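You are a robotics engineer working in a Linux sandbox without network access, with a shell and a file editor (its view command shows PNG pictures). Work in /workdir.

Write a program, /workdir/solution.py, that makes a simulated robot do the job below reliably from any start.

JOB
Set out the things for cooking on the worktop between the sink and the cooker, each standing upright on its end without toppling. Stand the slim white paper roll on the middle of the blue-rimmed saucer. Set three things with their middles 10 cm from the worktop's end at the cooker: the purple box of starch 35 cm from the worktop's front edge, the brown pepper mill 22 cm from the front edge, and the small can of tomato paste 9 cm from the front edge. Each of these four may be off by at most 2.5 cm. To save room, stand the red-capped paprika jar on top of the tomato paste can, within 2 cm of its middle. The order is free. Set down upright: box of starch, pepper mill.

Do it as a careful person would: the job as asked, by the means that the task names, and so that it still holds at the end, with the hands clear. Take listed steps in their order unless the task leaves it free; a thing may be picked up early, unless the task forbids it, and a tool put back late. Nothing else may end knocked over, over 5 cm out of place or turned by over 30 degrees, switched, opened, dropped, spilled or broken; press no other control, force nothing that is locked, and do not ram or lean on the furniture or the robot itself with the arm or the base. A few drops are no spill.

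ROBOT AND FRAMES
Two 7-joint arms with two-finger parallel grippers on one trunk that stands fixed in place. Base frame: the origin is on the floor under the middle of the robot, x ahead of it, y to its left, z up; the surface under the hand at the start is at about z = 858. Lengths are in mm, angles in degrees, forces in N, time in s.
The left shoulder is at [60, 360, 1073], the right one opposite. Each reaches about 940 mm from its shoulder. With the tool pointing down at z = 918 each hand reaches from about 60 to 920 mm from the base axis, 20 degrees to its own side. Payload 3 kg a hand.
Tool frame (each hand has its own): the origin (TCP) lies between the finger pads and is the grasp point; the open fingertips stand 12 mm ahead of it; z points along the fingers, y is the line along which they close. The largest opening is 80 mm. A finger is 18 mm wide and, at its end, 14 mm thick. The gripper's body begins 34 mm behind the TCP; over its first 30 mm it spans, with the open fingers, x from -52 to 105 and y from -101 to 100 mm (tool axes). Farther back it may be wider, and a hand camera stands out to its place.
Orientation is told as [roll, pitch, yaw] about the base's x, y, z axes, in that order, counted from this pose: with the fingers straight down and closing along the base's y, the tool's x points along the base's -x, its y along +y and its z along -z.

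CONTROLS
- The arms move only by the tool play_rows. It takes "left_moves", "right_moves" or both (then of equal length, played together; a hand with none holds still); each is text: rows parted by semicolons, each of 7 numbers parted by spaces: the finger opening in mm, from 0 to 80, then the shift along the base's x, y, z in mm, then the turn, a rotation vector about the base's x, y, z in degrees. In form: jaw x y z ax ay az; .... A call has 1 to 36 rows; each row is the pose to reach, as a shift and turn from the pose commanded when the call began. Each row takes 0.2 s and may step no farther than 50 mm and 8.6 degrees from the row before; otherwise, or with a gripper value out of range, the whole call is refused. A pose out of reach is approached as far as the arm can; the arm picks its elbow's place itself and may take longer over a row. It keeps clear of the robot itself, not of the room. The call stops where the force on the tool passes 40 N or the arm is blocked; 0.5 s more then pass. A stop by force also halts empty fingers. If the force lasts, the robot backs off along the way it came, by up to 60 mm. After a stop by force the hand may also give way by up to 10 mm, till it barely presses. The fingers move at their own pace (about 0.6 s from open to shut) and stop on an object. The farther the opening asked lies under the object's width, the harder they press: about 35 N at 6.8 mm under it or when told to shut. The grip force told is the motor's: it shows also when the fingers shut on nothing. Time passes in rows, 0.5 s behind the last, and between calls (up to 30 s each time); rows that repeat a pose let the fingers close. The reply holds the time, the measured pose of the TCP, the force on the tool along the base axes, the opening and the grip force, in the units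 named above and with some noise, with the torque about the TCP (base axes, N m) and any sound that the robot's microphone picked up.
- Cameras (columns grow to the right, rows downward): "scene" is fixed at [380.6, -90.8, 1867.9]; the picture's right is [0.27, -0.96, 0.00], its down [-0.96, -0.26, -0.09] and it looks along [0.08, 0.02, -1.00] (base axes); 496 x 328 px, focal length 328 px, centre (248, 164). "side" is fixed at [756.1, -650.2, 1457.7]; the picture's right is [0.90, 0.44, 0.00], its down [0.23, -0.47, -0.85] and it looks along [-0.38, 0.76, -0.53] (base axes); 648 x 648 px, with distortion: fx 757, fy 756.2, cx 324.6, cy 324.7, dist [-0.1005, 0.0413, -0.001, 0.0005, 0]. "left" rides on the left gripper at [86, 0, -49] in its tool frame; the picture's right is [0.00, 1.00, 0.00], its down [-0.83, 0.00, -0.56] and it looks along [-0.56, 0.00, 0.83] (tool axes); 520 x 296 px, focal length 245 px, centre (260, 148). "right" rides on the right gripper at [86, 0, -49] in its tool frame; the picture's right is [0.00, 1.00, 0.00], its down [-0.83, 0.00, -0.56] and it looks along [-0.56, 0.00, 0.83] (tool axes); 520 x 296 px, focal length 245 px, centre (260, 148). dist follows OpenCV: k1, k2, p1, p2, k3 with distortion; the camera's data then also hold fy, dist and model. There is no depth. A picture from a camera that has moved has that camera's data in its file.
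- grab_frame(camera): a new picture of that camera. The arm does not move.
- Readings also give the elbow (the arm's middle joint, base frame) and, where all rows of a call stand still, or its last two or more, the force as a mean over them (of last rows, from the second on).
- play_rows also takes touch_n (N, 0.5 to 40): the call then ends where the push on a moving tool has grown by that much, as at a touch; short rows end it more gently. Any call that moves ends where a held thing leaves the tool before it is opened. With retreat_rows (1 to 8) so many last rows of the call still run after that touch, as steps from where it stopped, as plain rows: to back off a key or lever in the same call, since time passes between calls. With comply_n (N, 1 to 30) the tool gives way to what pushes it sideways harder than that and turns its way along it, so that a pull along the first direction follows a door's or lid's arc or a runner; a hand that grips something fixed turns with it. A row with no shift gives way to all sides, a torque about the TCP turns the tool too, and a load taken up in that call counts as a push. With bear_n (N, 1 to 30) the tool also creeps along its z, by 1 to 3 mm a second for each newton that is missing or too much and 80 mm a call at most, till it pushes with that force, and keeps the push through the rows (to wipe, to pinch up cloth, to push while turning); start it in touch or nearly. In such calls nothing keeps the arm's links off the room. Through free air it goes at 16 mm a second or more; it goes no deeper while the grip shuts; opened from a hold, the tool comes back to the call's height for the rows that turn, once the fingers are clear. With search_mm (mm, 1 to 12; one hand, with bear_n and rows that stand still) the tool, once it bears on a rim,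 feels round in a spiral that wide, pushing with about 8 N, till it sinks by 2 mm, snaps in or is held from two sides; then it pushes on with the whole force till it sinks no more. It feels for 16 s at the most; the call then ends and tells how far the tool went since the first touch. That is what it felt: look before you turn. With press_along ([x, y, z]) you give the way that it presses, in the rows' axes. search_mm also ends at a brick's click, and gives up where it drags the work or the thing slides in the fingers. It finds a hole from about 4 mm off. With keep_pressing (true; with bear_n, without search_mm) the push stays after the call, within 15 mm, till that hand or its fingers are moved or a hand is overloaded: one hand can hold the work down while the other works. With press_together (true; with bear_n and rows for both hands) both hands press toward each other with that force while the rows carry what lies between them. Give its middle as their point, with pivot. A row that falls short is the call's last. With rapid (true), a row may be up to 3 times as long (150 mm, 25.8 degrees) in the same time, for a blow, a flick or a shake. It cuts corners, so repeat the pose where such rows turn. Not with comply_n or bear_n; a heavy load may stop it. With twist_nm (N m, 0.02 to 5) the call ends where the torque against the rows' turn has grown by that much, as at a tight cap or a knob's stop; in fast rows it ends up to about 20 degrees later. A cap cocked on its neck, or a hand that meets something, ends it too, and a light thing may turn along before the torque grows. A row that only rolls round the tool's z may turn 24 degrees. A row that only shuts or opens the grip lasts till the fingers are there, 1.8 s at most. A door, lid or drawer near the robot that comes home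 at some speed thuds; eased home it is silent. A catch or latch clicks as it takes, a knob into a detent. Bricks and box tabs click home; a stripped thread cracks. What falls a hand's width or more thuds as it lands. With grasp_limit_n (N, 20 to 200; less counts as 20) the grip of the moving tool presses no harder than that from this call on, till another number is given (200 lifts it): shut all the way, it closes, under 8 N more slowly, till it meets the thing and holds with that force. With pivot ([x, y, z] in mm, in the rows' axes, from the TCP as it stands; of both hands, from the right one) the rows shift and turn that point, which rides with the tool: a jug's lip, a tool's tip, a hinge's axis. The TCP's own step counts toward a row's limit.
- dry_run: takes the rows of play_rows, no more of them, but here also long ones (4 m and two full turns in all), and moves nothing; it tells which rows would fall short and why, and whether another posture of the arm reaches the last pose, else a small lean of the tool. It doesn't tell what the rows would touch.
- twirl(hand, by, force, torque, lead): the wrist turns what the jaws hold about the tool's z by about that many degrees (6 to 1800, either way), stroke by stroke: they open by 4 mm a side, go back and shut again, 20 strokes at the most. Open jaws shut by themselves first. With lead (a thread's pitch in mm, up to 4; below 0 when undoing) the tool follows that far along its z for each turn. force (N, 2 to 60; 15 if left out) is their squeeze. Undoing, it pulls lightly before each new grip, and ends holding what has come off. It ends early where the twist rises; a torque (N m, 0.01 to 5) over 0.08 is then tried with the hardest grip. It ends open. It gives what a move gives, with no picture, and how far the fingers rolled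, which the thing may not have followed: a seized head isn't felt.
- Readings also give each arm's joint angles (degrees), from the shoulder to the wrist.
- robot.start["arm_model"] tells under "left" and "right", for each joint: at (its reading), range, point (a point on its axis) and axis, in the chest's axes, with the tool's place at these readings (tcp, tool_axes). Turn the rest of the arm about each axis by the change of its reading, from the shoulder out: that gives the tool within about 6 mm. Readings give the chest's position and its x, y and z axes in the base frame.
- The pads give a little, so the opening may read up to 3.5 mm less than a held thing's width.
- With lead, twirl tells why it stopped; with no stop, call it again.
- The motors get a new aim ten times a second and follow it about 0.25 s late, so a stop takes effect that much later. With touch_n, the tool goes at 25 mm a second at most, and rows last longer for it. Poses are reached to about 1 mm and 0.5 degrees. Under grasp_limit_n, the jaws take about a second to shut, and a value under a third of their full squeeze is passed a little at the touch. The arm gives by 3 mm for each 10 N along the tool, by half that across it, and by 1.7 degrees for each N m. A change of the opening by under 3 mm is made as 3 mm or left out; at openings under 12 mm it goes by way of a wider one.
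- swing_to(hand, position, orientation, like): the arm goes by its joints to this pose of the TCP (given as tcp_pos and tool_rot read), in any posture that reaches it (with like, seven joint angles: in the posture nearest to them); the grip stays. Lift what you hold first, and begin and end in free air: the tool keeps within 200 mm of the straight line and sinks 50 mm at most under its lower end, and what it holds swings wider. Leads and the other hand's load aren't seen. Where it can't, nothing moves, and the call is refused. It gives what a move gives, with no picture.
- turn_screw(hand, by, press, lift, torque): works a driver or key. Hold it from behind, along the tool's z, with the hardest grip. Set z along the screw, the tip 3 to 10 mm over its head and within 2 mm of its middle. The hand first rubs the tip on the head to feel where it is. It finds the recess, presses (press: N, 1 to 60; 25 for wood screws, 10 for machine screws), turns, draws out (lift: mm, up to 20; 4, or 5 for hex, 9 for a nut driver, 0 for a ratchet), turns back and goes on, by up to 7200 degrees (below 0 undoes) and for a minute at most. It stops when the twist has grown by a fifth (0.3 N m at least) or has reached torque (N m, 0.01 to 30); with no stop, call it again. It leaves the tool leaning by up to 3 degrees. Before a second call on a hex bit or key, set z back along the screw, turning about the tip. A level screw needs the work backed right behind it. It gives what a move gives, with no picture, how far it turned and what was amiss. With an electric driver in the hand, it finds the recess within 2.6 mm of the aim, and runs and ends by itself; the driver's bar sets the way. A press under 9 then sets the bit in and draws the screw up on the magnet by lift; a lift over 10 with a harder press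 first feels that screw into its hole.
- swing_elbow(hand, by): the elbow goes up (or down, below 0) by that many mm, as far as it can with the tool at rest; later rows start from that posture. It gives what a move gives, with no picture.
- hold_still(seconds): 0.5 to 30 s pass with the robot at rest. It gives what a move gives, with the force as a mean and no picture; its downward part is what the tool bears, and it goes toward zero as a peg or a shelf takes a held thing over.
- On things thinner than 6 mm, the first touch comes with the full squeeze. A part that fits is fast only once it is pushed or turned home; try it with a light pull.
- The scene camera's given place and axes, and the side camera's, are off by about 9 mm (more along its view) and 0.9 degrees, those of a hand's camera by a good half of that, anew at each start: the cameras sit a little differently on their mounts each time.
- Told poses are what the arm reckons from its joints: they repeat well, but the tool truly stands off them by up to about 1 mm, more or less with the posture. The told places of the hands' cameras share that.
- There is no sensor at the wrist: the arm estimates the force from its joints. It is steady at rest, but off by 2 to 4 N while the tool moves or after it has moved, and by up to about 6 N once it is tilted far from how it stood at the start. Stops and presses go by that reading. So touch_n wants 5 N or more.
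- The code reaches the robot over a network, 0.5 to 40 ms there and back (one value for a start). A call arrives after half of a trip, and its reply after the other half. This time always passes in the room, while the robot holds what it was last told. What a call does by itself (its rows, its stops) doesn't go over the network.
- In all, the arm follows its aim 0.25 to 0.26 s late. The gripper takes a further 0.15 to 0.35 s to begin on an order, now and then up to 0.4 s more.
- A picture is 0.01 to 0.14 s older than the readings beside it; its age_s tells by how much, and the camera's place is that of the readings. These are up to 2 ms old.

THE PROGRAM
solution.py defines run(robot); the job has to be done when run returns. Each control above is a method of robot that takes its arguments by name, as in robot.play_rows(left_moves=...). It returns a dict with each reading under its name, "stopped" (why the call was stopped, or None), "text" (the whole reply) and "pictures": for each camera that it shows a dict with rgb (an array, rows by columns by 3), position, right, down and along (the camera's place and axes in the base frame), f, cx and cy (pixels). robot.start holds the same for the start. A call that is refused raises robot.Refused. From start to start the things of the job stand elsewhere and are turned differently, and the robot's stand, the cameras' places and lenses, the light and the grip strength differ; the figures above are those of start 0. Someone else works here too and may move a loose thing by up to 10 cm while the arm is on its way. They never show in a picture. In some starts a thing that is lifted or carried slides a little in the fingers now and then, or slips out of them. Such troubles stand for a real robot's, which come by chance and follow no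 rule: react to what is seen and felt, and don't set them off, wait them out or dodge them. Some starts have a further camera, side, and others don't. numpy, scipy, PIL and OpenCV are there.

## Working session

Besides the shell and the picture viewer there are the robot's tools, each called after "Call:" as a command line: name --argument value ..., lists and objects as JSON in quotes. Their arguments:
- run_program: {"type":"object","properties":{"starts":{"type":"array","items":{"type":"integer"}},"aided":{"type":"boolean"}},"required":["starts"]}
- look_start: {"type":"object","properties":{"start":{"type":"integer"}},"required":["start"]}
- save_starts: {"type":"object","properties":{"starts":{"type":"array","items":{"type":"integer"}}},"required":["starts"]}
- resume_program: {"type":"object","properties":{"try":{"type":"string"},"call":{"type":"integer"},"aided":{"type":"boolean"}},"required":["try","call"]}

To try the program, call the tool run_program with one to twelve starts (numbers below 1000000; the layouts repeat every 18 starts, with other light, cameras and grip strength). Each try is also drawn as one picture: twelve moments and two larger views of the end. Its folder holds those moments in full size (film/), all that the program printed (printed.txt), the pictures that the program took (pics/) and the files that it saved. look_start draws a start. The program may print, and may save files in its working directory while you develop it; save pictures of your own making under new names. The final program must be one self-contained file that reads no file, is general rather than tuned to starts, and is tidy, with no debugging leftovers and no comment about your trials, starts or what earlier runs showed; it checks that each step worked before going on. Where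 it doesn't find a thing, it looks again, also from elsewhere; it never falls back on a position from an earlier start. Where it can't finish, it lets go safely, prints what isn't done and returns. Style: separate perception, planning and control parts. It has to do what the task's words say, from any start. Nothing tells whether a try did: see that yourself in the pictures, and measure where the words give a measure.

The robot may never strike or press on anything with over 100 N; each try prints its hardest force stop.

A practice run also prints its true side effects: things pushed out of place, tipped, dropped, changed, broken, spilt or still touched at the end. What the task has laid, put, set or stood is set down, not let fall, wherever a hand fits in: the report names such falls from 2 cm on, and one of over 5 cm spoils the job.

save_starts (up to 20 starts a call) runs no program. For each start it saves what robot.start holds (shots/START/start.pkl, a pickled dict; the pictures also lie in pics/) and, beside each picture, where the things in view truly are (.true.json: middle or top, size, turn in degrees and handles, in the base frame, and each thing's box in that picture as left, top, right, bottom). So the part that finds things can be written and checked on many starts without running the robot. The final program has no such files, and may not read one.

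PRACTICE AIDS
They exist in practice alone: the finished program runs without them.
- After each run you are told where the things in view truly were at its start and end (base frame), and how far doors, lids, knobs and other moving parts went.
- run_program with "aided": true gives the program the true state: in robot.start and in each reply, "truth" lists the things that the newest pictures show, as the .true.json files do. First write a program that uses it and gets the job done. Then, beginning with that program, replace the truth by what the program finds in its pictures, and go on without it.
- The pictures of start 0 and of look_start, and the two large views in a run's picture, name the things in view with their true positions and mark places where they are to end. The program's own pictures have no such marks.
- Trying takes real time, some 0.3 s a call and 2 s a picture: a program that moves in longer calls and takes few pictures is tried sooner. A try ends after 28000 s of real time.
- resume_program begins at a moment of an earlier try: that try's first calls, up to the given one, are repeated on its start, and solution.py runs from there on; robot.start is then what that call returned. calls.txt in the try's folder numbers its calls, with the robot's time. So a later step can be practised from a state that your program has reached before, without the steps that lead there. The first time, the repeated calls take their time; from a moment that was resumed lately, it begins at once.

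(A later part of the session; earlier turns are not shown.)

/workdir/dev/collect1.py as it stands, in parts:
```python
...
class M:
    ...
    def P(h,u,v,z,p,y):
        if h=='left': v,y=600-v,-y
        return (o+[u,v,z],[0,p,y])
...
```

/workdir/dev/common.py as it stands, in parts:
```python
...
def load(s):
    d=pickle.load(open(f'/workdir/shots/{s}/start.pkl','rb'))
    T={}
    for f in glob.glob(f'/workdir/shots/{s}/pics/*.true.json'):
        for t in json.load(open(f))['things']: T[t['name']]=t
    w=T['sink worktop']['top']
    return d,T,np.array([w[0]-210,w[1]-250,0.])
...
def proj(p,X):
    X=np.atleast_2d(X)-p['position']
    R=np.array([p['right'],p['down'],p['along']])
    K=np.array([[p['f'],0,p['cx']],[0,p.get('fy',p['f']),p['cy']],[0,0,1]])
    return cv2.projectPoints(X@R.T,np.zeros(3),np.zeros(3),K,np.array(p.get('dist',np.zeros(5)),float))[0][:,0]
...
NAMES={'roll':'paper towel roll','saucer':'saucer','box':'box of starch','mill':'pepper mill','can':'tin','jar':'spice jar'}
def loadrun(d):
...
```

View /workdir/dev/m1.png

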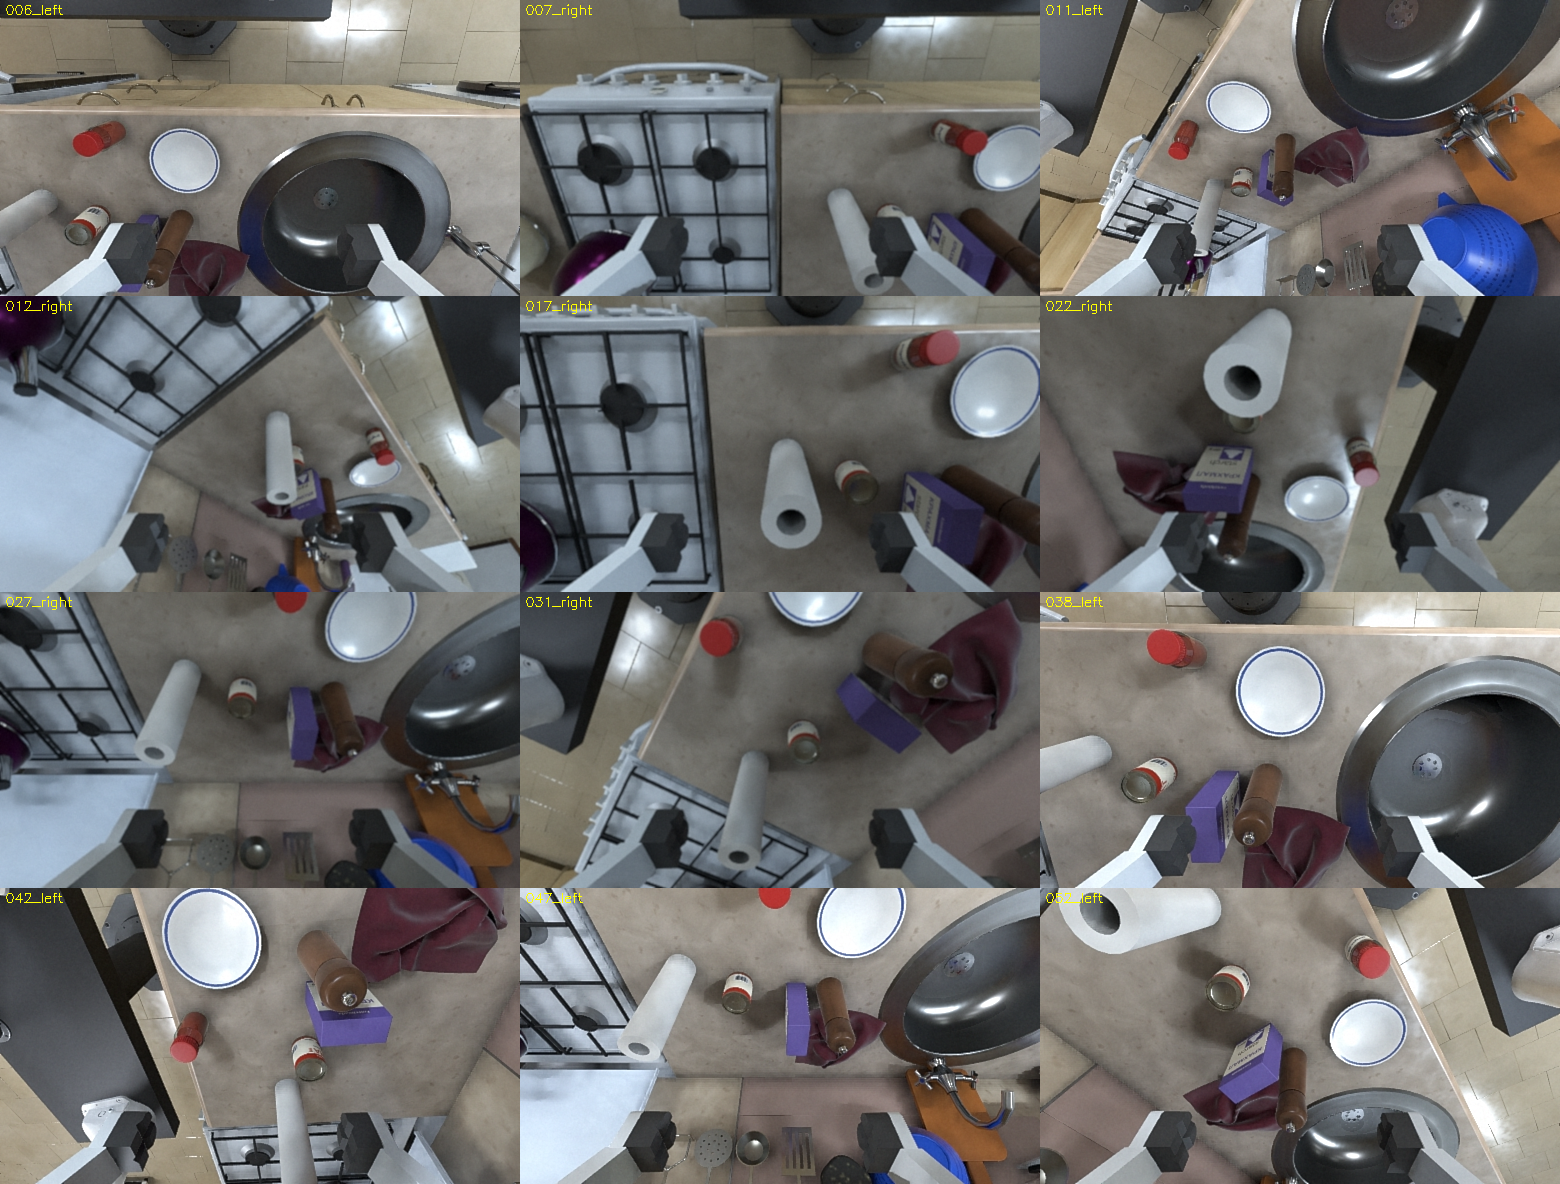

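View /workdir/dev/m2.png

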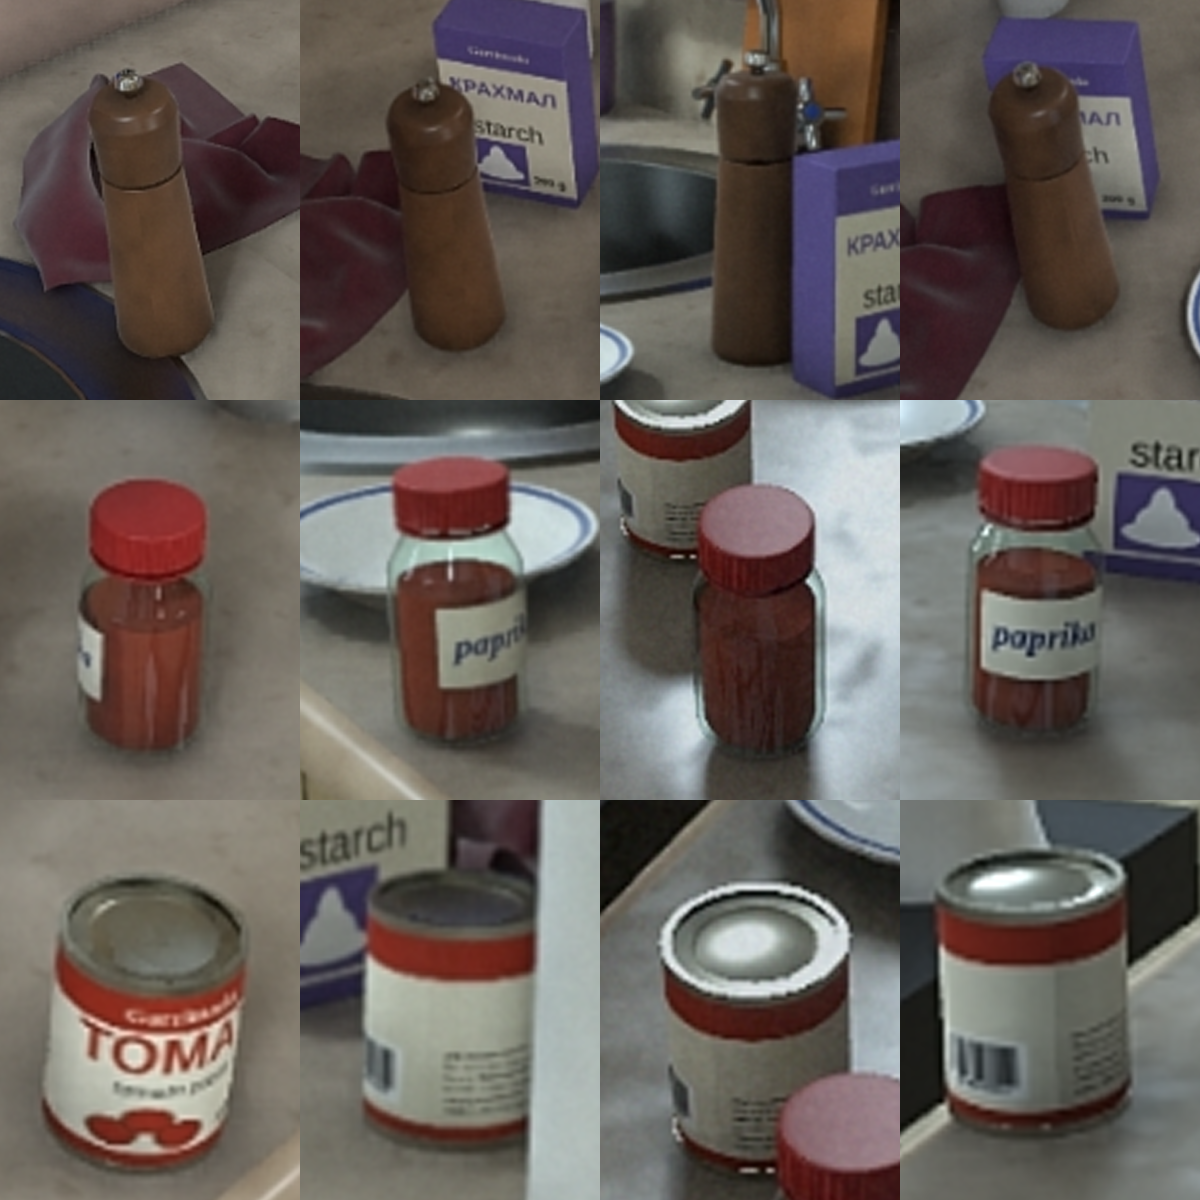

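```bash
cd /workdir/dev; cat > rect.py <<'E'
from common import *
rows=[]
for s in [18,20,24,28,31,33]:
    L,V,T,o=loadrun(f'../runs/003_start{s}')
    row=[]
    for k in (3,6):
        c,p,st=V[k]
        u,v=np.mgrid[-60:120:0.7,-60:140:0.7]
        X=np.stack([u+o[0],v+o[1],0*u+868],-1)
        q=proj(p,X.reshape(-1,3)).reshape(*u.shape,2).astype(np.float32)
        im=cv2.remap(p['rgb'][:,:,::-1].copy(),q[...,0]-.5,q[...,1]-.5,cv2.INTER_CUBIC)
        im[86,::8]=(0,255,0);im[::8,86]=(0,255,0)
        row.append(im)
    rows.append(np.vstack(row))
cv2.imwrite('m1.png',np.hstack(rows))
E
python3 rect.py
```

```text
(no output)
```

View /workdir/dev/m1.png

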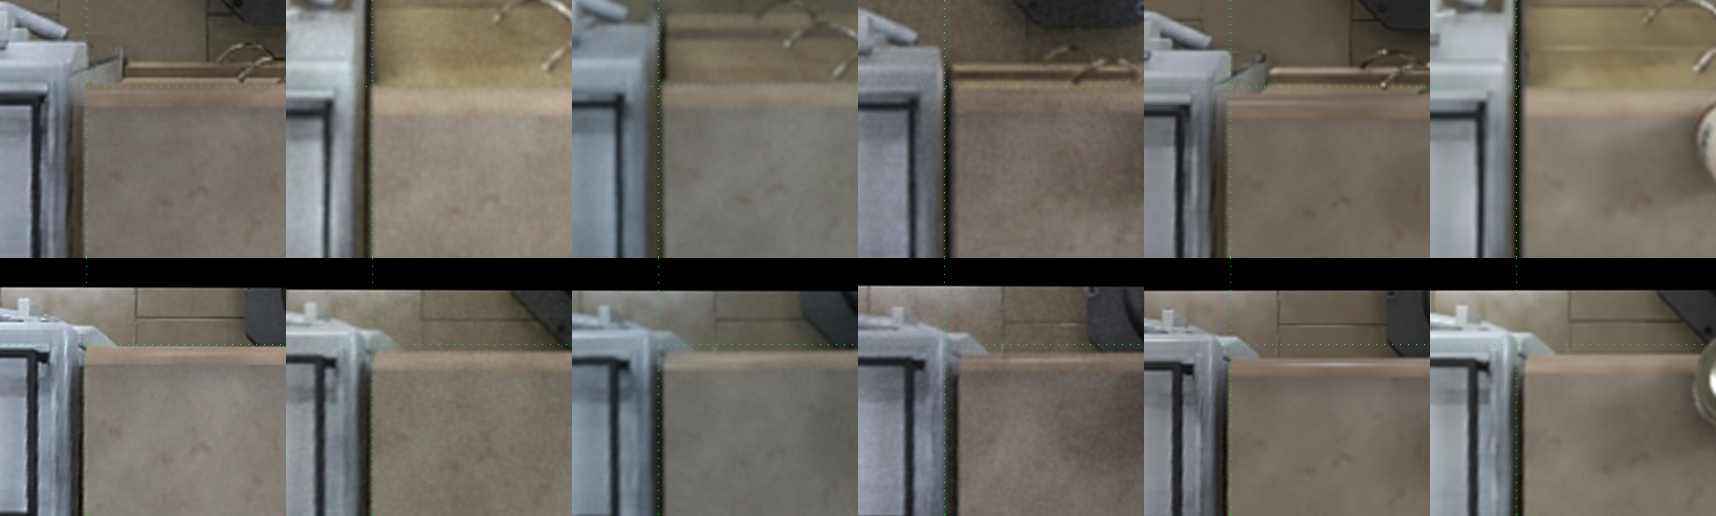

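```bash
mkdir -p /workdir/src; cd /workdir/src; cat > a_head.py <<'E'
"""Set out the things for cooking on the worktop between the sink and the cooker.

Parts: geometry, models of the things and the robot, perception, planning, control and the job.
Lengths are in mm and angles in degrees; poses are in the robot's base frame.
"""
import itertools
from dataclasses import dataclass

import cv2
import numpy as np
from scipy import ndimage, sparse
from scipy.sparse import csgraph
from scipy.spatial.transform import Rotation

# ======================================================================================
# Geometry
# ======================================================================================

UP = np.array([0.0, 0.0, 1.0])
FINGERS_DOWN = np.diag([-1.0, 1.0, -1.0])


def norm(v):
    return np.linalg.norm(v, axis=-1)


def unit(v):
    return v / np.maximum(norm(v), 1e-9)[..., None]


def turn(vector):
    """The rotation matrix of a rotation vector in degrees."""
    return Rotation.from_rotvec(np.array(vector, float), degrees=True).as_matrix()


def turn_vector(matrix):
    return Rotation.from_matrix(matrix).as_rotvec(degrees=True)


def angle_between(a, b):
    return np.degrees(np.arccos(np.clip(unit(a) @ unit(b), -1, 1)))


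def heading_of(v):
    return np.degrees(np.arctan2(v[..., 1], v[..., 0]))


def wrapped(angle):
    return (angle + 180) % 360 - 180


def grid(*axes):
    """All combinations of the axes' values, one per row."""
    return np.stack(np.meshgrid(*axes, indexing="ij"), -1).reshape(-1, len(axes)).astype(float)


class Pose:
    """A place `p` and an orientation `R`; called on points, it takes them out of its frame."""

    def __init__(self, p=(0, 0, 0), R=np.eye(3)):
        self.p, self.R = np.array(p, float), np.array(R, float)

    def __call__(self, points):
        return np.asarray(points) @ self.R.T + self.p

    def __matmul__(self, other):
        return Pose(self(other.p), self.R @ other.R)

    def local(self, points):
        return (np.asarray(points) - self.p) @ self.R

    def inverse(self):
        return Pose(-self.p @ self.R, self.R.T)

    def moved(self, shift=(0, 0, 0), rotation=(0, 0, 0)):
        """Shifted, and turned about its own origin, along the outer frame's axes."""
        return Pose(self.p + shift, turn(rotation) @ self.R)

    def toward(self, other, share):
        return self.moved(share * (other.p - self.p), share * turn_vector(other.R @ self.R.T))

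    def gap(self, other):
        """The distance and the angle to another pose."""
        return norm(other.p - self.p), norm(turn_vector(other.R @ self.R.T))


def tool_axes(yaw=0.0, lean=0.0):
    """Fingers down, leaning away from the camera's side by `lean`, then turned by `yaw`."""
    return turn([0, 0, yaw]) @ turn([0, -lean, 0]) @ FINGERS_DOWN

E
cat > b_models.py <<'E'

# ======================================================================================
# Models of the things
# ======================================================================================

class Shape:
    """A solid swept along z: an outline, scaled at each height by a painted profile.

    `profile` lists (scale, z, paint up to the next entry) from the foot's middle round the
    outside to the top's middle. The origin is the middle of the foot.
    """

    def __init__(self, profile, half, grip_depth=0.0, grip_width=0.0, label=None):
        self.half = np.array(half[:2], float)
        self.height = float(half[2]) * 2
        self.round = label is None
        self.radius = float(self.half[0] if self.round else norm(self.half))
        self.grip_depth, self.grip_width = grip_depth, grip_width
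        self.profile = profile
        self._build_mesh(label)

    def _outline(self):
        if self.round:
            angles = np.radians(np.arange(0, 360, 10))
            return np.stack([np.cos(angles), np.sin(angles)], -1)
        corners = self.half * [[1, -1], [1, 1], [-1, 1], [-1, -1], [1, -1]]
        return np.vstack([np.linspace(a, b, int(norm(b - a) / 8), endpoint=False)
                          for a, b in zip(corners, corners[1:])])

    def _build_mesh(self, label):
        outline = self._outline()
        rings, paints = [], []
        for (r0, z0, paint), (r1, z1, _) in zip(self.profile, self.profile[1:]):
            count = int(np.hypot((r1 - r0) * norm(outline).min(), z1 - z0) / 9) + 1
            rings += list(np.linspace((r0, z0), (r1, z1), count, endpoint=False))
            paints += [PAINT_INDEX[paint]] * count
        rings = np.array(rings + [self.profile[-1][:2]])
        here = np.dstack([rings[:, :1, None] * outline,
                          np.repeat(rings[:, 1:], len(outline), 1)])
        onward = np.roll(here, -1, 1)
        middles = (here[:-1] + here[1:] + onward[:-1] + onward[1:]) / 4
        areas = np.cross(onward[1:] - here[:-1], here[1:] - onward[:-1]) / 2
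        faces = np.arange(areas[..., 0].size).reshape(areas.shape[:2])
        self.points = middles.reshape(-1, 3)
        self.areas = areas.reshape(-1, 3)
        self.paints = np.repeat(paints, len(outline))
        if label:
            paint, low, high = label
            wide = np.abs(unit(self.areas)[:, 1]) > 0.9
            self.paints[wide & (self.points[:, 2] > low) & (self.points[:, 2] < high)] = (
                PAINT_INDEX[paint])
        starts = np.vstack([here[1:-1].reshape(-1, 3), here[:-1].reshape(-1, 3)])
        ends = np.vstack([onward[1:-1].reshape(-1, 3), here[1:].reshape(-1, 3)])
        self.edge_points, self.edge_vectors = (starts + ends) / 2, ends - starts
        self.edge_faces = np.stack([np.r_[faces[:-1].ravel(), np.roll(faces, 1, 1).ravel()],
                                    np.r_[faces[1:].ravel(), faces.ravel()]], -1)
        self.corners = here[:, ::2 if self.round else 1].reshape(-1, 3)

    def hides(self, points, eye):
        """Which of its own points the solid hides from the eye (all in its frame)."""
        if not self.round:
            return np.zeros(len(points), bool)
        trail = points[:, None] + unit(eye - points)[:, None] * np.arange(6, 70, 5.0)[:, None]
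        r, z = norm(trail[..., :2]), trail[..., 2]
        crossings = np.zeros(r.shape, int)
        for (r0, z0, _), (r1, z1, _) in zip(self.profile, self.profile[1:]):
            if z0 != z1:
                wall = r0 + (r1 - r0) * (z - z0) / (z1 - z0)
                crossings += ((z > z0) != (z > z1)) & (r < wall - 1)
        return (crossings % 2).any(1)

    def distance(self, points):
        """From points in its frame to its bounding cylinder or box; negative inside."""
        upward = np.abs(points[..., 2:] - self.height / 2) - self.height / 2
        sideways = (norm(points[..., :2])[..., None] - self.radius if self.round
                    else np.abs(points[..., :2]) - self.half)
        excess = np.concatenate([sideways, upward], -1)
        return norm(np.maximum(excess, 0)) + np.minimum(excess.max(-1), 0)


# What each paint may look like, as colours of COLOURS, and how much it tells of a thing.
PAINTS = {
    "paper": (("white",), 1.0),
    "hole": (("dark", "worktop"), 1.0),
    "china": (("white",), 1.0),
    "blue rim": (("white", "blue"), 1.0),
    "wood": (("brown",), 1.0),
    "card": (("purple",), 1.0),
    "card label": (("purple", "cream", "white", "worktop"), 0.2),
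    "red": (("red",), 2.0),
    "can label": (("cream", "white", "red", "worktop"), 0.3),
    "paprika": (("paprika", "red", "cream", "white"), 0.5),
    "metal": (("dark", "worktop", "white", "cream"), 0.3),
    "clear": ((), 0.0),
}
PAINT_INDEX = {name: i for i, name in enumerate(PAINTS)}
PAINT_WEIGHTS = np.array([weight for _, weight in PAINTS.values()])

SHAPES = {
    "saucer": Shape([(0, 0, "china"), (40, 0, "china"), (70, 20, "china"), (70, 22, "blue rim"),
                     (60, 18, "china"), (40, 10, "china"), (0, 10, None)], (70, 70, 11)),
    "box": Shape([(0, 0, "card"), (1, 0, "card"), (1, 8, "card"), (1, 100, "card"),
                  (1, 130, "card"), (0, 130, None)], (42.5, 20, 65), 25, 40,
                 label=("card label", 8, 100)),
    "jar": Shape([(0, 3, "paprika"), (21.5, 3, "paprika"), (21.5, 62, "paprika"),
                  (10, 62, "clear"), (10, 78, "red"), (21, 78, "red"), (21, 95, "red"),
                  (0, 95, None)], (24, 24, 47.5), 26, 48),
    "can": Shape([(0, 0, "metal"), (26.5, 0, "metal"), (26.5, 3, "red"), (26.5, 7, "can label"),
                  (26.5, 53, "red"), (26.5, 66, "metal"), (26.5, 70, "metal"), (0, 70, None)],
                 (27, 27, 35), 26, 53),
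    "mill": Shape([(0, 0, "wood"), (26, 0, "wood"), (28, 4, "wood"), (22.5, 105, "wood"),
                   (21.5, 125, "wood"), (23, 150, "wood"), (21, 163, "wood"), (14, 169, "wood"),
                   (6, 170, "metal"), (6, 180, "metal"), (0, 180, None)], (28, 28, 90), 28, 46),
    "roll": Shape([(0, 0, "hole"), (14, 0, "paper"), (28, 0, "paper"), (28, 215, "paper"),
                   (14, 215, "hole"), (0, 215, None)], (28, 28, 107.5), 26, 56),
}

E
cd ../dev; cat > col.py <<'E'
from common import *
exec(open('../src/a_head.py').read()+open('../src/b_models.py').read())
import collections
S=collections.defaultdict(list)
def views():
    for s in [18,20,24,28,31,33]:
        L,V,T,o=loadrun(f'../runs/003_start{s}')
        for c,p,st in V[2:]: yield p,T,o
    for s in range(18):
        d,T,o=load(s)
        for c in ('left','right'): yield d['pictures'][c],T,o
for p,T,o in views():
    im=cv2.GaussianBlur(p['rgb'].astype(np.float32),(0,0),0.8)+4
    def samp(X):
        q=proj(p,X);ok=(q[:,0]>3)&(q[:,0]<516)&(q[:,1]>3)&(q[:,1]<215)&((X-p['position'])@p['along']>0)
        return im[q[ok,1].astype(int),q[ok,0].astype(int)]
    w=samp(grid(np.arange(30,480,15),np.arange(20,520,15),[868])+o)
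    ref=np.median(w,0)
    f=lambda c:(lambda l:np.stack([l[:,0]-l[:,1],l[:,2]-l[:,1],l.mean(1)],-1))(np.log(c/ref))
    S['worktop'].append(f(w)[::10]); S['ref'].append(ref[None])
    S['rag'].append(f(samp(grid(np.arange(380,480,10),np.arange(430,520,10),[885])+o)))
    for n,sh in SHAPES.items():
        t=T[NAMES[n]];P=Pose([*t['centre'][:2],868],turn([0,0,t['yaw']]))
        X=P(sh.points);fr=(unit(sh.areas@P.R.T)*unit(p['position']-X)).sum(1)>0.35
        for k in np.unique(sh.paints):
            for nm,m in (('top',sh.areas[:,2]>0.7*norm(sh.areas)),('side',sh.areas[:,2]<=0.7*norm(sh.areas))):
                sel=fr&m&(sh.paints==k)
                if sel.sum()>3:
                    c=samp(X[sel])
                    if len(c)>3: S[n+' '+list(PAINTS)[k]+' '+nm].append(np.median(f(c),0)[None])
np.set_printoptions(precision=2,suppress=True)
for k,v in S.items():
    v=np.vstack(v);print(k.ljust(22),len(v),*[np.percentile(v[:,i],[8,50,92]) for i in range(3)])
E
python3 col.py
```

```text
worktop                8286 [-0.08 -0.    0.23] [-0.06 -0.01  0.21] [-0.63 -0.01  0.42]
ref                    108 [ 95.54 120.21 144.16] [ 90.57 113.03 135.47] [ 85.32 106.43 130.1 ]
rag                    5954 [0.05 0.31 0.61] [0.01 0.19 0.56] [-1.46 -0.84 -0.24]
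saucer china top       94 [-0.1  -0.09 -0.08] [0.05 0.07 0.1 ] [0.47 0.59 0.72]
saucer blue rim top    94 [-0.12 -0.09 -0.07] [0.05 0.1  0.15] [0.15 0.4  0.58]
box card side          99 [0.03 0.06 0.07] [0.27 0.56 0.59] [-0.46 -0.22 -0.09]
box card label side    60 [-0.06 -0.03  0.06] [-0.04  0.03  0.13] [-0.42  0.06  0.21]
jar red top            95 [0.67 1.09 1.21] [-0.04  0.01  0.07] [-0.77 -0.59 -0.24]
jar red side           85 [0.66 1.   1.13] [-0.06 -0.01  0.03] [-0.83 -0.65 -0.5 ]
jar paprika top        98 [0.5  0.75 1.06] [-0.07 -0.02  0.02] [-0.77 -0.62 -0.48]
jar paprika side       87 [0.   0.36 0.52] [-0.13 -0.07 -0.01] [-0.67 -0.53  0.04]
jar clear side         85 [0.56 1.   1.13] [-0.06 -0.01  0.03] [-0.9  -0.67 -0.5 ]
can red side           70 [-0.02  0.19  0.42] [-0.11 -0.06 -0.  ] [-0.44 -0.3   0.19]
can can label side     67 [-0.06 -0.02  0.09] [-0.04 -0.02  0.03] [-0.1   0.19  0.4 ]
can metal top          80 [-0.06 -0.02  0.01] [-0.12 -0.08 -0.01] [-0.43 -0.16  0.15]
can metal side         67 [-0.01  0.1   0.37] [-0.12 -0.06 -0.02] [-0.48 -0.33  0.09]
mill wood side         87 [0.14 0.24 0.28] [-0.25 -0.19  0.03] [-0.98 -0.68 -0.45]
saucer china side      43 [-0.11 -0.07 -0.  ] [-0.01  0.08  0.15] [-0.82  0.01  0.49]
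box card top           74 [0.04 0.06 0.09] [0.53 0.57 0.6 ] [-0.46 -0.23 -0.11]
mill wood top          39 [0.08 0.21 0.24] [-0.21 -0.13 -0.01] [-0.93 -0.7  -0.51]
mill metal top         36 [-0.03  0.    0.18] [-0.1   0.    0.13] [-0.81 -0.19  0.07]
mill metal side        38 [-0.02  0.05  0.22] [-0.19 -0.05  0.02] [-0.82 -0.54 -0.02]
roll paper side        91 [-0.1  -0.08 -0.05] [0.03 0.06 0.09] [0.05 0.39 0.58]
roll paper top         33 [-0.09 -0.08 -0.06] [0.05 0.06 0.09] [0.12 0.45 0.6 ]
roll hole top          25 [-0.11 -0.09 -0.08] [0.05 0.06 0.09] [-0.43 -0.08  0.3 ]
```

```bash
cd /workdir/src; cat > c_robot.py <<'E'

# ======================================================================================
# Model of the robot
# ======================================================================================

HANDS = ("left", "right")
OPEN = 80.0

# Balls (x, y, z, radius) in the tool's frame that cover the gripper's body, camera and wrist.
HAND_BALLS = np.array(
    [(0, y, -66, 34) for y in (-70, -46, -23, 0, 23, 46, 70)]
    + [(0, y, -52, 19) for y in (-84, 84)]
    + [(-27, y, -62, 28) for y in (-18, 18)]
    + [(94, 0, -59, 23), (68, 0, -78, 15), (46, 0, -90, 15)]
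    + [(0, y, -122, 33) for y in (-60, 60)]
    + [(0, 0, z, 50) for z in (-130, -170, -210, -243)], float)


def finger_balls(opening):
    return np.array([(0, side * (opening / 2 + out), z, radius) for side in (-1, 1)
                     for out, z, radius in ((7, 3, 11), (9, -8, 12), (15, -24, 14))], float)


def hand_balls(opening):
    return np.vstack([finger_balls(opening), HAND_BALLS])


def placed(balls, pose):
    return np.column_stack([pose(balls[:, :3]), balls[:, 3]])


class Arm:
    """An arm's links, roughly, for a given pose of the tool and with the elbow up."""

    def __init__(self, model, chest):
        points, axes = np.array(model["point"]), np.array(model["axis"])
        tool = Pose(model["tcp"], np.array(model["tool_axes"]).T)
        wrist = tool.local(points[5])
        self.shoulder = chest(points[0])
        self.upper, self.fore = norm(points[3] - points[1]), norm(points[5] - points[3])
        self.wrist_back, self.wrist_aside = -wrist[2], norm(wrist[:2])
        sense = np.sign(axes[6] @ tool.R[:, 2])
        self.twist_range = np.sort(
            -heading_of(wrist) + sense * (np.array(model["range"][6]) - model["at"][6]))

    def _elbow(self, wrist):
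        line = wrist - self.shoulder
        span = np.clip(norm(line), 1, self.upper + self.fore)[..., None]
        ahead = (self.upper ** 2 - self.fore ** 2 + span ** 2) / (2 * span)
        along = unit(line)
        above = unit(UP - along * along[..., 2:])
        return (self.shoulder + ahead * along
                + np.sqrt(np.maximum(self.upper ** 2 - ahead ** 2, 0)) * above)

    def joints(self, tcp, axes, elbow=None):
        """The elbow and the wrist's middle for tool places `tcp` and orientations `axes`."""
        along = axes[..., 2]
        neck = tcp - self.wrist_back * along
        at_elbow = self._elbow(neck) if elbow is None else elbow
        for _ in range(2):
            back = at_elbow + 80 * UP - neck
            wrist = neck + self.wrist_aside * unit(back - along * (back * along).sum(-1)[..., None])
            at_elbow = self._elbow(wrist) if elbow is None else elbow
        return at_elbow, wrist

    def spare_reach(self, tcp, axes):
        """How far the arm is from being stretched, folded, or twisted to its limit."""
        wrist = self.joints(tcp, axes)[1]
        span = norm(wrist - self.shoulder)
        middle = self.twist_range.mean()
        twist = -heading_of(np.einsum("...i,...ij->...j", wrist - tcp, axes))
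        spare_twist = np.ptp(self.twist_range) / 2 - 25 - np.abs(wrapped(twist - middle))
        return np.minimum.reduce([self.upper + self.fore - 12 - span, span - 210, 2 * spare_twist])

    def balls(self, tcp, axes, elbow=None):
        """Balls that cover the wrist's joint and the forearm, and the upper arm."""
        elbow, wrist = self.joints(tcp, axes, elbow)
        across = unit(np.cross(axes[..., 2], wrist - tcp))
        places = [(wrist + side * across, 56) for side in (-70, 0, 70)]
        places += [(wrist + (elbow - wrist) * k + 30 * UP, 72) for k in (0.25, 0.5, 0.75)]
        places += [(elbow + (self.shoulder - elbow) * k, 85) for k in (0, 0.33, 0.66)]
        return np.stack([np.concatenate([p, np.full(p.shape[:-1] + (1,), r)], -1)
                         for p, r in places], -2)

E
cat > d_percep.py <<'E'

# ======================================================================================
# Perception
# ======================================================================================

# Colours as the mean and spread of (log R/G, log B/G, log brightness), all relative to the
# worktop in the same picture, which takes out the light and the camera's colour cast.
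COLOURS = {
    "worktop": ((0.01, -0.01, -0.05), (0.04, 0.04, 0.30)),
    "white": ((-0.08, 0.065, 0.38), (0.035, 0.035, 0.27)),
    "cream": ((-0.04, -0.02, 0.25), (0.04, 0.04, 0.25)),
    "dark": ((-0.07, 0.06, -0.85), (0.06, 0.08, 0.55)),
    "purple": ((0.06, 0.52, -0.28), (0.06, 0.15, 0.30)),
    "blue": ((-0.17, 0.27, 0.10), (0.07, 0.14, 0.30)),
    "red": ((0.80, -0.02, -0.45), (0.30, 0.07, 0.30)),
    "paprika": ((0.48, -0.08, -0.65), (0.13, 0.06, 0.25)),
    "brown": ((0.24, -0.19, -0.68), (0.065, 0.07, 0.30)),
    "maroon": ((0.45, 0.16, -0.95), (0.17, 0.07, 0.35)),
}
OTHER_COLOUR = 0.25  # density of all colours that are none of these


class Mount:
    """How a hand's camera sits off its told pose, in the camera's axes."""

    SPREAD = np.array([5, 5, 6, 0.5, 0.5, 0.5])

    def __init__(self):
        self.offset = np.zeros(6)

    @property
    def pose(self):
        return Pose(self.offset[:3], turn(self.offset[3:]))


class View:
    """One picture of a hand's camera, with its colours classified."""

    def __init__(self, picture, mount, robot_balls, worktop_points):
        axes = np.column_stack([picture[name] for name in ("right", "down", "along")])
        self.told = Pose(picture["position"], Rotation.from_matrix(axes).as_matrix())
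        self.mount, self.robot_balls = mount, robot_balls
        self.f, self.centre = picture["f"], np.array([picture["cx"], picture["cy"]]) - 0.5
        self.rgb = picture["rgb"].astype(np.float32) + 4
        self.size = self.rgb.shape[:2]
        self.aim()
        self._classify(worktop_points)

    def aim(self):
        """Take over the mount's offset, and note where the robot is in the way."""
        self.pose = self.told @ self.mount.pose
        self.robot_depth = np.full(self.size, np.inf, np.float32)
        directions = unit(grid(*[(-1, 0, 1)] * 3))
        for ball in self.robot_balls[np.argsort(-self.project(self.robot_balls[:, :3])[1])]:
            self._fill(self.robot_depth, ball[:3] + directions * ball[3] * 1.05)

    def _fill(self, depth_map, points):
        pixels, depths = self.project(points)
        if depths.min() > 15:
            hull = cv2.convexHull(np.round(pixels).astype(np.int32))
            cv2.fillConvexPoly(depth_map, hull, float(depths.mean()))

    def depth_map(self, things):
        """The depth of the robot and of the things (a dict of poses) at each pixel."""
        nearest = self.robot_depth.copy()
        for name, pose in things.items():
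            layer = np.full(self.size, np.inf, np.float32)
            corners = SHAPES[name].corners
            slices = [pose(corners[np.abs(corners[:, 2] - z) <= 20])
                      for z in np.arange(10, SHAPES[name].height + 10, 20)]
            for points in sorted(slices, key=lambda s: -self.project(s)[1].mean()):
                self._fill(layer, points)
            np.minimum(nearest, layer, out=nearest)
        return nearest

    def _classify(self, worktop_points):
        smooth = cv2.GaussianBlur(self.rgb, (0, 0), 0.8)
        rows, columns, seen = self.lookup(worktop_points, self.robot_depth)
        samples = smooth[rows[seen], columns[seen]] if seen.sum() > 40 else smooth.reshape(-1, 3)
        for spread in (np.inf, 0.08, 0.05):
            logs = np.log(samples)
            cast = logs[:, ::2] - logs[:, 1:2]
            misfit = norm(cast - np.median(cast, 0))
            samples = samples[misfit <= max(spread, np.median(misfit))]
        reference = np.median(samples, 0)
        self.tone = cv2.GaussianBlur(self.rgb, (0, 0), 0.6) / reference
        logs = np.log(smooth / reference)
        self.features = np.dstack([logs[..., ::2] - logs[..., 1:2], logs.mean(-1)])
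        density = {name: (1 + (((self.features - np.float32(mean)) / np.float32(spread)) ** 2)
                          .sum(-1) / 10) ** -6.5 / (15 * np.float32(np.prod(spread)))
                   for name, (mean, spread) in COLOURS.items()}
        total = sum(density.values()) + OTHER_COLOUR
        self.colours = {name: value / total for name, value in density.items()}
        self.paints = np.stack([sum((self.colours[c] for c in colours), 0 * total)
                                for colours, _ in PAINTS.values()])

    def project(self, points):
        local = self.pose.local(points)
        depths = local[..., 2]
        return local[..., :2] * (self.f / np.maximum(depths, 1))[..., None] + self.centre, depths

    def lookup(self, points, depth_map):
        """The points' rows and columns, and which of them are in plain view."""
        pixels, depths = self.project(points)
        pixels = np.round(pixels).astype(np.int32)
        columns = np.clip(pixels[..., 0], 2, self.size[1] - 3)
        rows = np.clip(pixels[..., 1], 2, self.size[0] - 3)
        seen = ((columns == pixels[..., 0]) & (rows == pixels[..., 1]) & (depths > 15)
                & (depth_map[rows, columns] > depths))
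        return rows, columns, seen


def sample(image, pixels):
    pixels = pixels.astype(np.float32)
    return cv2.remap(image, pixels[..., 0], pixels[..., 1], cv2.INTER_LINEAR,
                     borderMode=cv2.BORDER_REPLICATE)


def colour_scores(view, depth_map, shape, axes, places):
    """For each place, how well the picture shows the shape's paints there: -1 to 1."""
    weights = np.cumsum(norm(shape.areas) * PAINT_WEIGHTS[shape.paints])
    faces = np.searchsorted(weights, (np.arange(151) + 0.5) / 151 * weights[-1])
    points = (shape.points[faces] @ axes.T + places[:, None]).astype(np.float32)
    facing = np.maximum(unit(view.pose.p - places - axes[:, 2] * shape.height / 2)
                        @ (unit(shape.areas[faces]) @ axes.T).T, 0)
    rows, columns, seen = view.lookup(points, depth_map)
    fit = 2 * view.paints[shape.paints[faces], rows, columns] - 1
    return (facing * seen * fit).sum(1) / facing.sum(1)


@dataclass
class Edges:
    """Points on a shape's visible edges, and where a picture shows each along its normal."""

    points: np.ndarray
    normals: np.ndarray
    pixels: np.ndarray
    lengths: np.ndarray
    weights: np.ndarray


def visible_edges(view, depth_map, shape, pose):
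    """Outlines and borders between paints: indices, outward normals in the picture, paints."""
    eye = pose.local(view.pose.p)
    front = ((eye - shape.points) * shape.areas).sum(1) > 0
    a, b = shape.edge_faces.T
    telling = PAINT_WEIGHTS[shape.paints] * front
    inner = np.where(telling[a] >= telling[b], a, b)
    index = np.flatnonzero((telling[inner] > 0)
                           & ((front[a] != front[b]) | (shape.paints[a] != shape.paints[b])))
    points = shape.edge_points[index]
    index = index[view.lookup(pose(points), depth_map)[2] & ~shape.hides(points, eye)]
    points, inner = shape.edge_points[index], inner[index]
    planes = np.cross(shape.edge_vectors[index], points - eye)
    planes *= np.sign(((points - shape.points[inner]) * planes).sum(1))[:, None]
    return index, unit((planes @ pose.R.T @ view.pose.R)[:, :2]), shape.paints[inner]


def match_edges(view, depth_map, shape, pose, reach):
    """Look for each visible edge within `reach` mm of where the pose puts it."""
    index, normals, paints = visible_edges(view, depth_map, shape, pose)
    points = shape.edge_points[index]
    pixels, depths = view.project(pose(points))
    if not len(index):
        return Edges(points, normals, pixels, depths, depths)
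    lengths = norm(view.project(pose(points + shape.edge_vectors[index]))[0] - pixels)
    reach = np.clip(reach * view.f / depths, 2.5, 20)[:, None]
    steps = np.arange(-2 * int(reach.max()) - 6, 2 * int(reach.max()) + 7) / 2
    lines = pixels[:, None] + normals[:, None] * steps[:, None]
    along = normals[:, None, ::-1] * [1, -1]
    tone = sum(sample(view.tone, lines + k * along) for k in (-1, 0, 1)) / 3
    slope = norm(np.gradient(tone, 0.5, axis=1))
    inside = np.zeros(slope.shape)
    for paint in np.unique(paints):
        inside[paints == paint] = sample(view.paints[paint], lines[paints == paint])
    before, after = np.roll(slope, 1, 1), np.roll(slope, -1, 1)
    strength = (np.tanh(slope / 0.15) * np.roll(inside, 3, 1) * (1 - 0.7 * np.roll(inside, -4, 1))
                * (slope >= before) * (slope > after) * (np.abs(steps) <= reach))
    best = (np.arange(len(index)), np.argmax(strength / (1 + (steps / reach) ** 2), 1))
    bend = np.minimum(before[best] + after[best] - 2 * slope[best], -1e-6)
    offsets = steps[best[1]] + np.clip((before[best] - after[best]) / bend / 4, -0.25, 0.25)
    lengths = np.minimum(lengths, 6) / 6 * np.minimum(PAINT_WEIGHTS[paints], 1)
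    return Edges(points, normals, pixels + normals * offsets[:, None], lengths,
                 lengths * np.minimum(strength[best] / 0.4, 1))


def edge_errors(view, pose, edges):
    """The edges' errors in pixels, and their derivatives by the thing's and the mount's pose."""
    points = pose(edges.points)
    local = view.pose.local(points)
    errors = ((view.project(points)[0] - edges.pixels) * edges.normals).sum(1)
    slopes = np.column_stack([edges.normals, -(edges.normals * local[:, :2]).sum(1) / local[:, 2]])
    slopes *= view.f / local[:, 2:]
    outer = slopes @ view.pose.R.T
    return (errors, np.hstack([outer, np.radians(np.cross(points - pose.p, outer))]),
            -np.hstack([slopes, np.radians(np.cross(local, slopes))]))


def robust_weights(edges, errors, scale):
    return edges.weights / (1 + (errors / scale) ** 2) ** 2


def refine(views, depth_maps, shape, pose, freedom, reaches=(8, 4, 2)):
    """Fit the pose to the edges. The columns of `freedom` are the likely shifts and turns."""
    amounts = np.zeros(freedom.shape[1])
    for reach in reaches:
        matches = [match_edges(v, d, shape, pose, reach) for v, d in zip(views, depth_maps)]
        for scale in (3 * reach, reach, reach / 2, reach / 2):
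            normal, pull = np.eye(len(amounts)), amounts.copy()
            for view, edges in zip(views, matches):
                errors, by_pose, _ = edge_errors(view, pose, edges)
                slopes = by_pose @ freedom
                weighted = slopes.T * robust_weights(edges, errors, max(scale, 1.5))
                normal += weighted @ slopes
                pull += weighted @ errors
            step = -np.linalg.solve(normal, pull)
            amounts += step
            pose = pose.moved(*np.split(freedom @ step, 2))
    return pose


@dataclass
class Sighting:
    """A thing's pose, how well the pictures bear it out (0 to 1), and how much of it they show."""

    pose: Pose
    quality: float
    shown: float

    @property
    def sure(self):
        return self.quality > 0.55 and self.shown > 0.25


def judge(views, depth_maps, shape, pose):
    total = shown = 0.0
    for view, depth_map in zip(views, depth_maps):
        points = pose(shape.points)
        telling = PAINT_WEIGHTS[shape.paints] * (PAINT_WEIGHTS[shape.paints] >= 0.5)
        facing = telling * np.maximum((unit(view.pose.p - points) * (shape.areas @ pose.R.T)).sum(1), 0)
        rows, columns, seen = view.lookup(points, depth_map)
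        edges = match_edges(view, depth_map, shape, pose, 2)
        if edges.lengths.sum() < 2 or not (facing * seen).any():
            continue
        share = (facing * seen).sum() / facing.sum()
        colour = np.average(view.paints[shape.paints, rows, columns], weights=facing * seen)
        errors = edge_errors(view, pose, edges)[0]
        tolerance = np.maximum(2.0, 2.5 * view.f / view.project(pose(edges.points))[1])
        outline = robust_weights(edges, errors, tolerance).sum() / edges.lengths.sum()
        total += share * np.sqrt(colour * outline)
        shown += share
    return Sighting(pose, total / max(shown, 1e-6), shown)


def freedom_of(shifts=(0, 0, 0), turns=(0, 0, 0), axes=np.eye(3)):
    """Likely shifts along and turns about the given axes, for refine()."""
    return np.kron(np.eye(2), axes) * np.r_[shifts, turns]


def search(views, depth_maps, shape, layouts, freedom, tries=3):
    """The best sighting among `layouts`: pairs of an orientation and places for the origin."""
    def scores(axes, places):
        return sum(colour_scores(v, d, shape, axes, places) for v, d in zip(views, depth_maps))

    places = np.vstack([p for _, p in layouts])
    owners = np.concatenate([np.full(len(p), i) for i, (_, p) in enumerate(layouts)])
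    values = np.concatenate([scores(*layout) for layout in layouts])
    sightings = []
    for _ in range(tries):
        best = np.argmax(values)
        if values[best] < 0.05 and sightings:
            break
        axes, nearby = layouts[owners[best]][0], places[best] + grid(*[range(-9, 10, 3)] * 2, [0])
        near_values = scores(axes, nearby)
        start = Pose(nearby[near_values > near_values.max() - 0.02].mean(0), axes)
        sightings.append(judge(views, depth_maps, shape,
                               refine(views, depth_maps, shape, start, freedom)))
        alike = np.array([norm(turn_vector(other @ axes.T)) < 35 for other, _ in layouts])
        values[alike[owners] & (norm(places - places[best]) < 20)] = -np.inf
    return max(sightings, key=lambda s: s.quality * min(s.shown, 0.6) ** 0.5)


def calibrate(views, things, reach):
    """Fit the cameras' mounts and the places and common height of the things to all views.

    Returns the things' new poses.
    """
    names, mounts = list(things), list({id(v.mount): v.mount for v in views}.values())
    things, matches = dict(things), []
    for view, name in itertools.product(views, names):
        shape = SHAPES[name]
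        depth_map = view.depth_map({n: p for n, p in things.items() if n != name})
        pose = refine([view], [depth_map], shape, things[name], freedom_of((6, 6, 3)), (reach, 3))
        if judge([view], [depth_map], shape, pose).sure and norm(pose.p - things[name].p) < 3 * reach:
            matches.append((view, name, match_edges(view, depth_map, shape, pose, 2)))
    first_mount = 3 * len(names) + 1
    stiffness = np.r_[np.tile([1e-3, 1e-3, 1e-3], len(names)), 1e-2,
                      np.tile(Mount.SPREAD ** -2.0, len(mounts))]
    for scale in np.geomspace(3 * reach, 1.5, 10):
        normal = np.diag(stiffness)
        pull = stiffness * np.r_[np.zeros(first_mount), np.concatenate([m.offset for m in mounts])]
        for view, name, edges in matches:
            errors, by_pose, by_mount = edge_errors(view, things[name], edges)
            slopes = np.column_stack([by_pose[:, :2], by_pose[:, 5] * (not SHAPES[name].round),
                                      by_pose[:, 2], by_mount])
            index = np.r_[3 * names.index(name) + np.arange(3), first_mount - 1,
                          first_mount + 6 * mounts.index(view.mount) + np.arange(6)]
            weighted = slopes.T * robust_weights(edges, errors, scale)
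            normal[np.ix_(index, index)] += weighted @ slopes
            pull[index] += weighted @ errors
        step = -np.linalg.solve(normal, pull)
        for name, (x, y, yaw) in zip(names, step[:first_mount - 1].reshape(-1, 3)):
            things[name] = things[name].moved((x, y, step[first_mount - 1]), (0, 0, yaw))
        for mount, change in zip(mounts, step[first_mount:].reshape(-1, 6)):
            mount.offset += change
        for view in views:
            view.pose = view.told @ view.mount.pose
    for view in views:
        view.aim()
    return things

E
cd ../dev; cat > lib.py <<'E'
from common import *
exec(''.join(open(f).read() for f in sorted(glob.glob('/workdir/src/[a-z]_*.py'))))
def toolpose(st,h): return Pose(st[h+'_tcp_pos'],Rotation.from_euler('xyz',st[h+'_tool_rot'],degrees=True).as_matrix()@FINGERS_DOWN)
def mkviews(L,V,o,mounts):
    arms={h:Arm(L[0]['arm_model'][h],Pose(L[0]['chest position'])) for h in HANDS}
    out=[]
    for c,p,st in V:
        B=[]
        for h in HANDS:
            t=toolpose(st,h)
            if h==c: B.append(placed(finger_balls(st[h+'_opening']),t))
            else: B+= [placed(hand_balls(st[h+'_opening']),t),arms[h].balls(t.p,t.R,np.array(st[h+'_elbow']))]
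        out.append(View(p,mounts[c],np.vstack(B),grid(np.arange(30,480,10),np.arange(20,520,10),[868])+o))
    return out
PAL=dict(worktop=(100,110,120),white=(255,255,255),cream=(150,230,230),dark=(30,30,30),purple=(200,60,140),blue=(255,120,0),red=(0,0,255),paprika=(0,110,255),brown=(20,80,120),maroon=(90,20,130))
def classimg(v):
    im=sum(v.colours[c][...,None]*np.array(PAL[c]) for c in COLOURS)+(1-sum(v.colours.values()))[...,None]*np.array((0,160,0))
    im[np.isfinite(v.robot_depth)]*=0.5
    return im.astype(np.uint8)
def overlay(v,things,k=1,col=(0,255,0)):
    im=cv2.resize(np.clip(v.rgb[:,:,::-1]-4,0,255).astype(np.uint8),None,fx=k,fy=k,interpolation=cv2.INTER_CUBIC)
    for n,P in things.items():
        dm=v.depth_map({a:b for a,b in things.items() if a!=n})
        e=match_edges(v,dm,SHAPES[n],P,2)
        for q,m,w in zip(v.project(P(e.points))[0],e.pixels,e.weights/np.maximum(e.lengths,1e-6)):
            cv2.circle(im,tuple(np.round((q+.5)*k-.5).astype(int)),0 if k<3 else 1,col if w>.4 else (0,0,255),-1)
    return im
def tile(ims,n):
    ims=list(ims)+[0*ims[0]]*(-len(ims)%n)
    return np.vstack([np.hstack(ims[i:i+n]) for i in range(0,len(ims),n)])
E
cat > t1.py <<'E'
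from lib import *
ims=[]
for s,ks in [(24,(5,7,8)),(18,(4,6,12)),(28,(8,9,11)),(33,(5,7,13))]:
    L,V,T,o=loadrun(f'../runs/003_start{s}')
    vs=mkviews(L,V,o,{h:Mount() for h in HANDS})
    ims+=[classimg(vs[k]) for k in ks]
cv2.imwrite('m1.png',tile(ims,3))
for h in HANDS:
    a=Arm(L[0]['arm_model'][h],Pose(L[0]['chest position']));print(vars(a))
    for c,p,st in V[2:]:
        if c==h:
            t=toolpose(st,h);e,w=a.joints(t.p,t.R)
            print(np.round(e-st[h+'_elbow']),round(float(wrapped(-heading_of((w-t.p)@t.R)))),st[h+'_joint angles'][6],round(a.spare_reach(t.p,t.R)))
E
python3 t1.py
```

```text
{'shoulder': array([  60. ,  360. , 1072.9]), 'upper': np.float64(326.5471788271949), 'fore': np.float64(392.7182577879465), 'wrist_back': np.float64(206.94628000000003), 'wrist_aside': np.float64(88.07665779359478), 'twist_range': array([-119.00241073,  208.99758927])}
[ -3. -20.   1.] -5 8.4 177
[  20. -127.   20.] 69 -50.2 204
[1. 2. 0.] -16 15.1 108
[-2. -3. -0.] 75 -74.7 154
[15. 17.  1.] -43 39.7 102
[-3. -5. -0.] -90 91.3 7
{'shoulder': array([  60. , -360. , 1072.9]), 'upper': np.float64(326.6157528350401), 'fore': np.float64(392.7842919466103), 'wrist_back': np.float64(207.01017), 'wrist_aside': np.float64(87.9640846765292), 'twist_range': array([-209.02392595,  118.97607405])}
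[  5. -21.   1.] 16 13.0 155
[ 6. 86.  8.] -60 -47.0 217
[-1. -0.  0.] 21 20.9 92
[-0. -0.  0.] -69 -69.2 133
[ 16. -15.   1.] 48 44.6 92
[-11.  13.   1.] 95 98.0 -2
```

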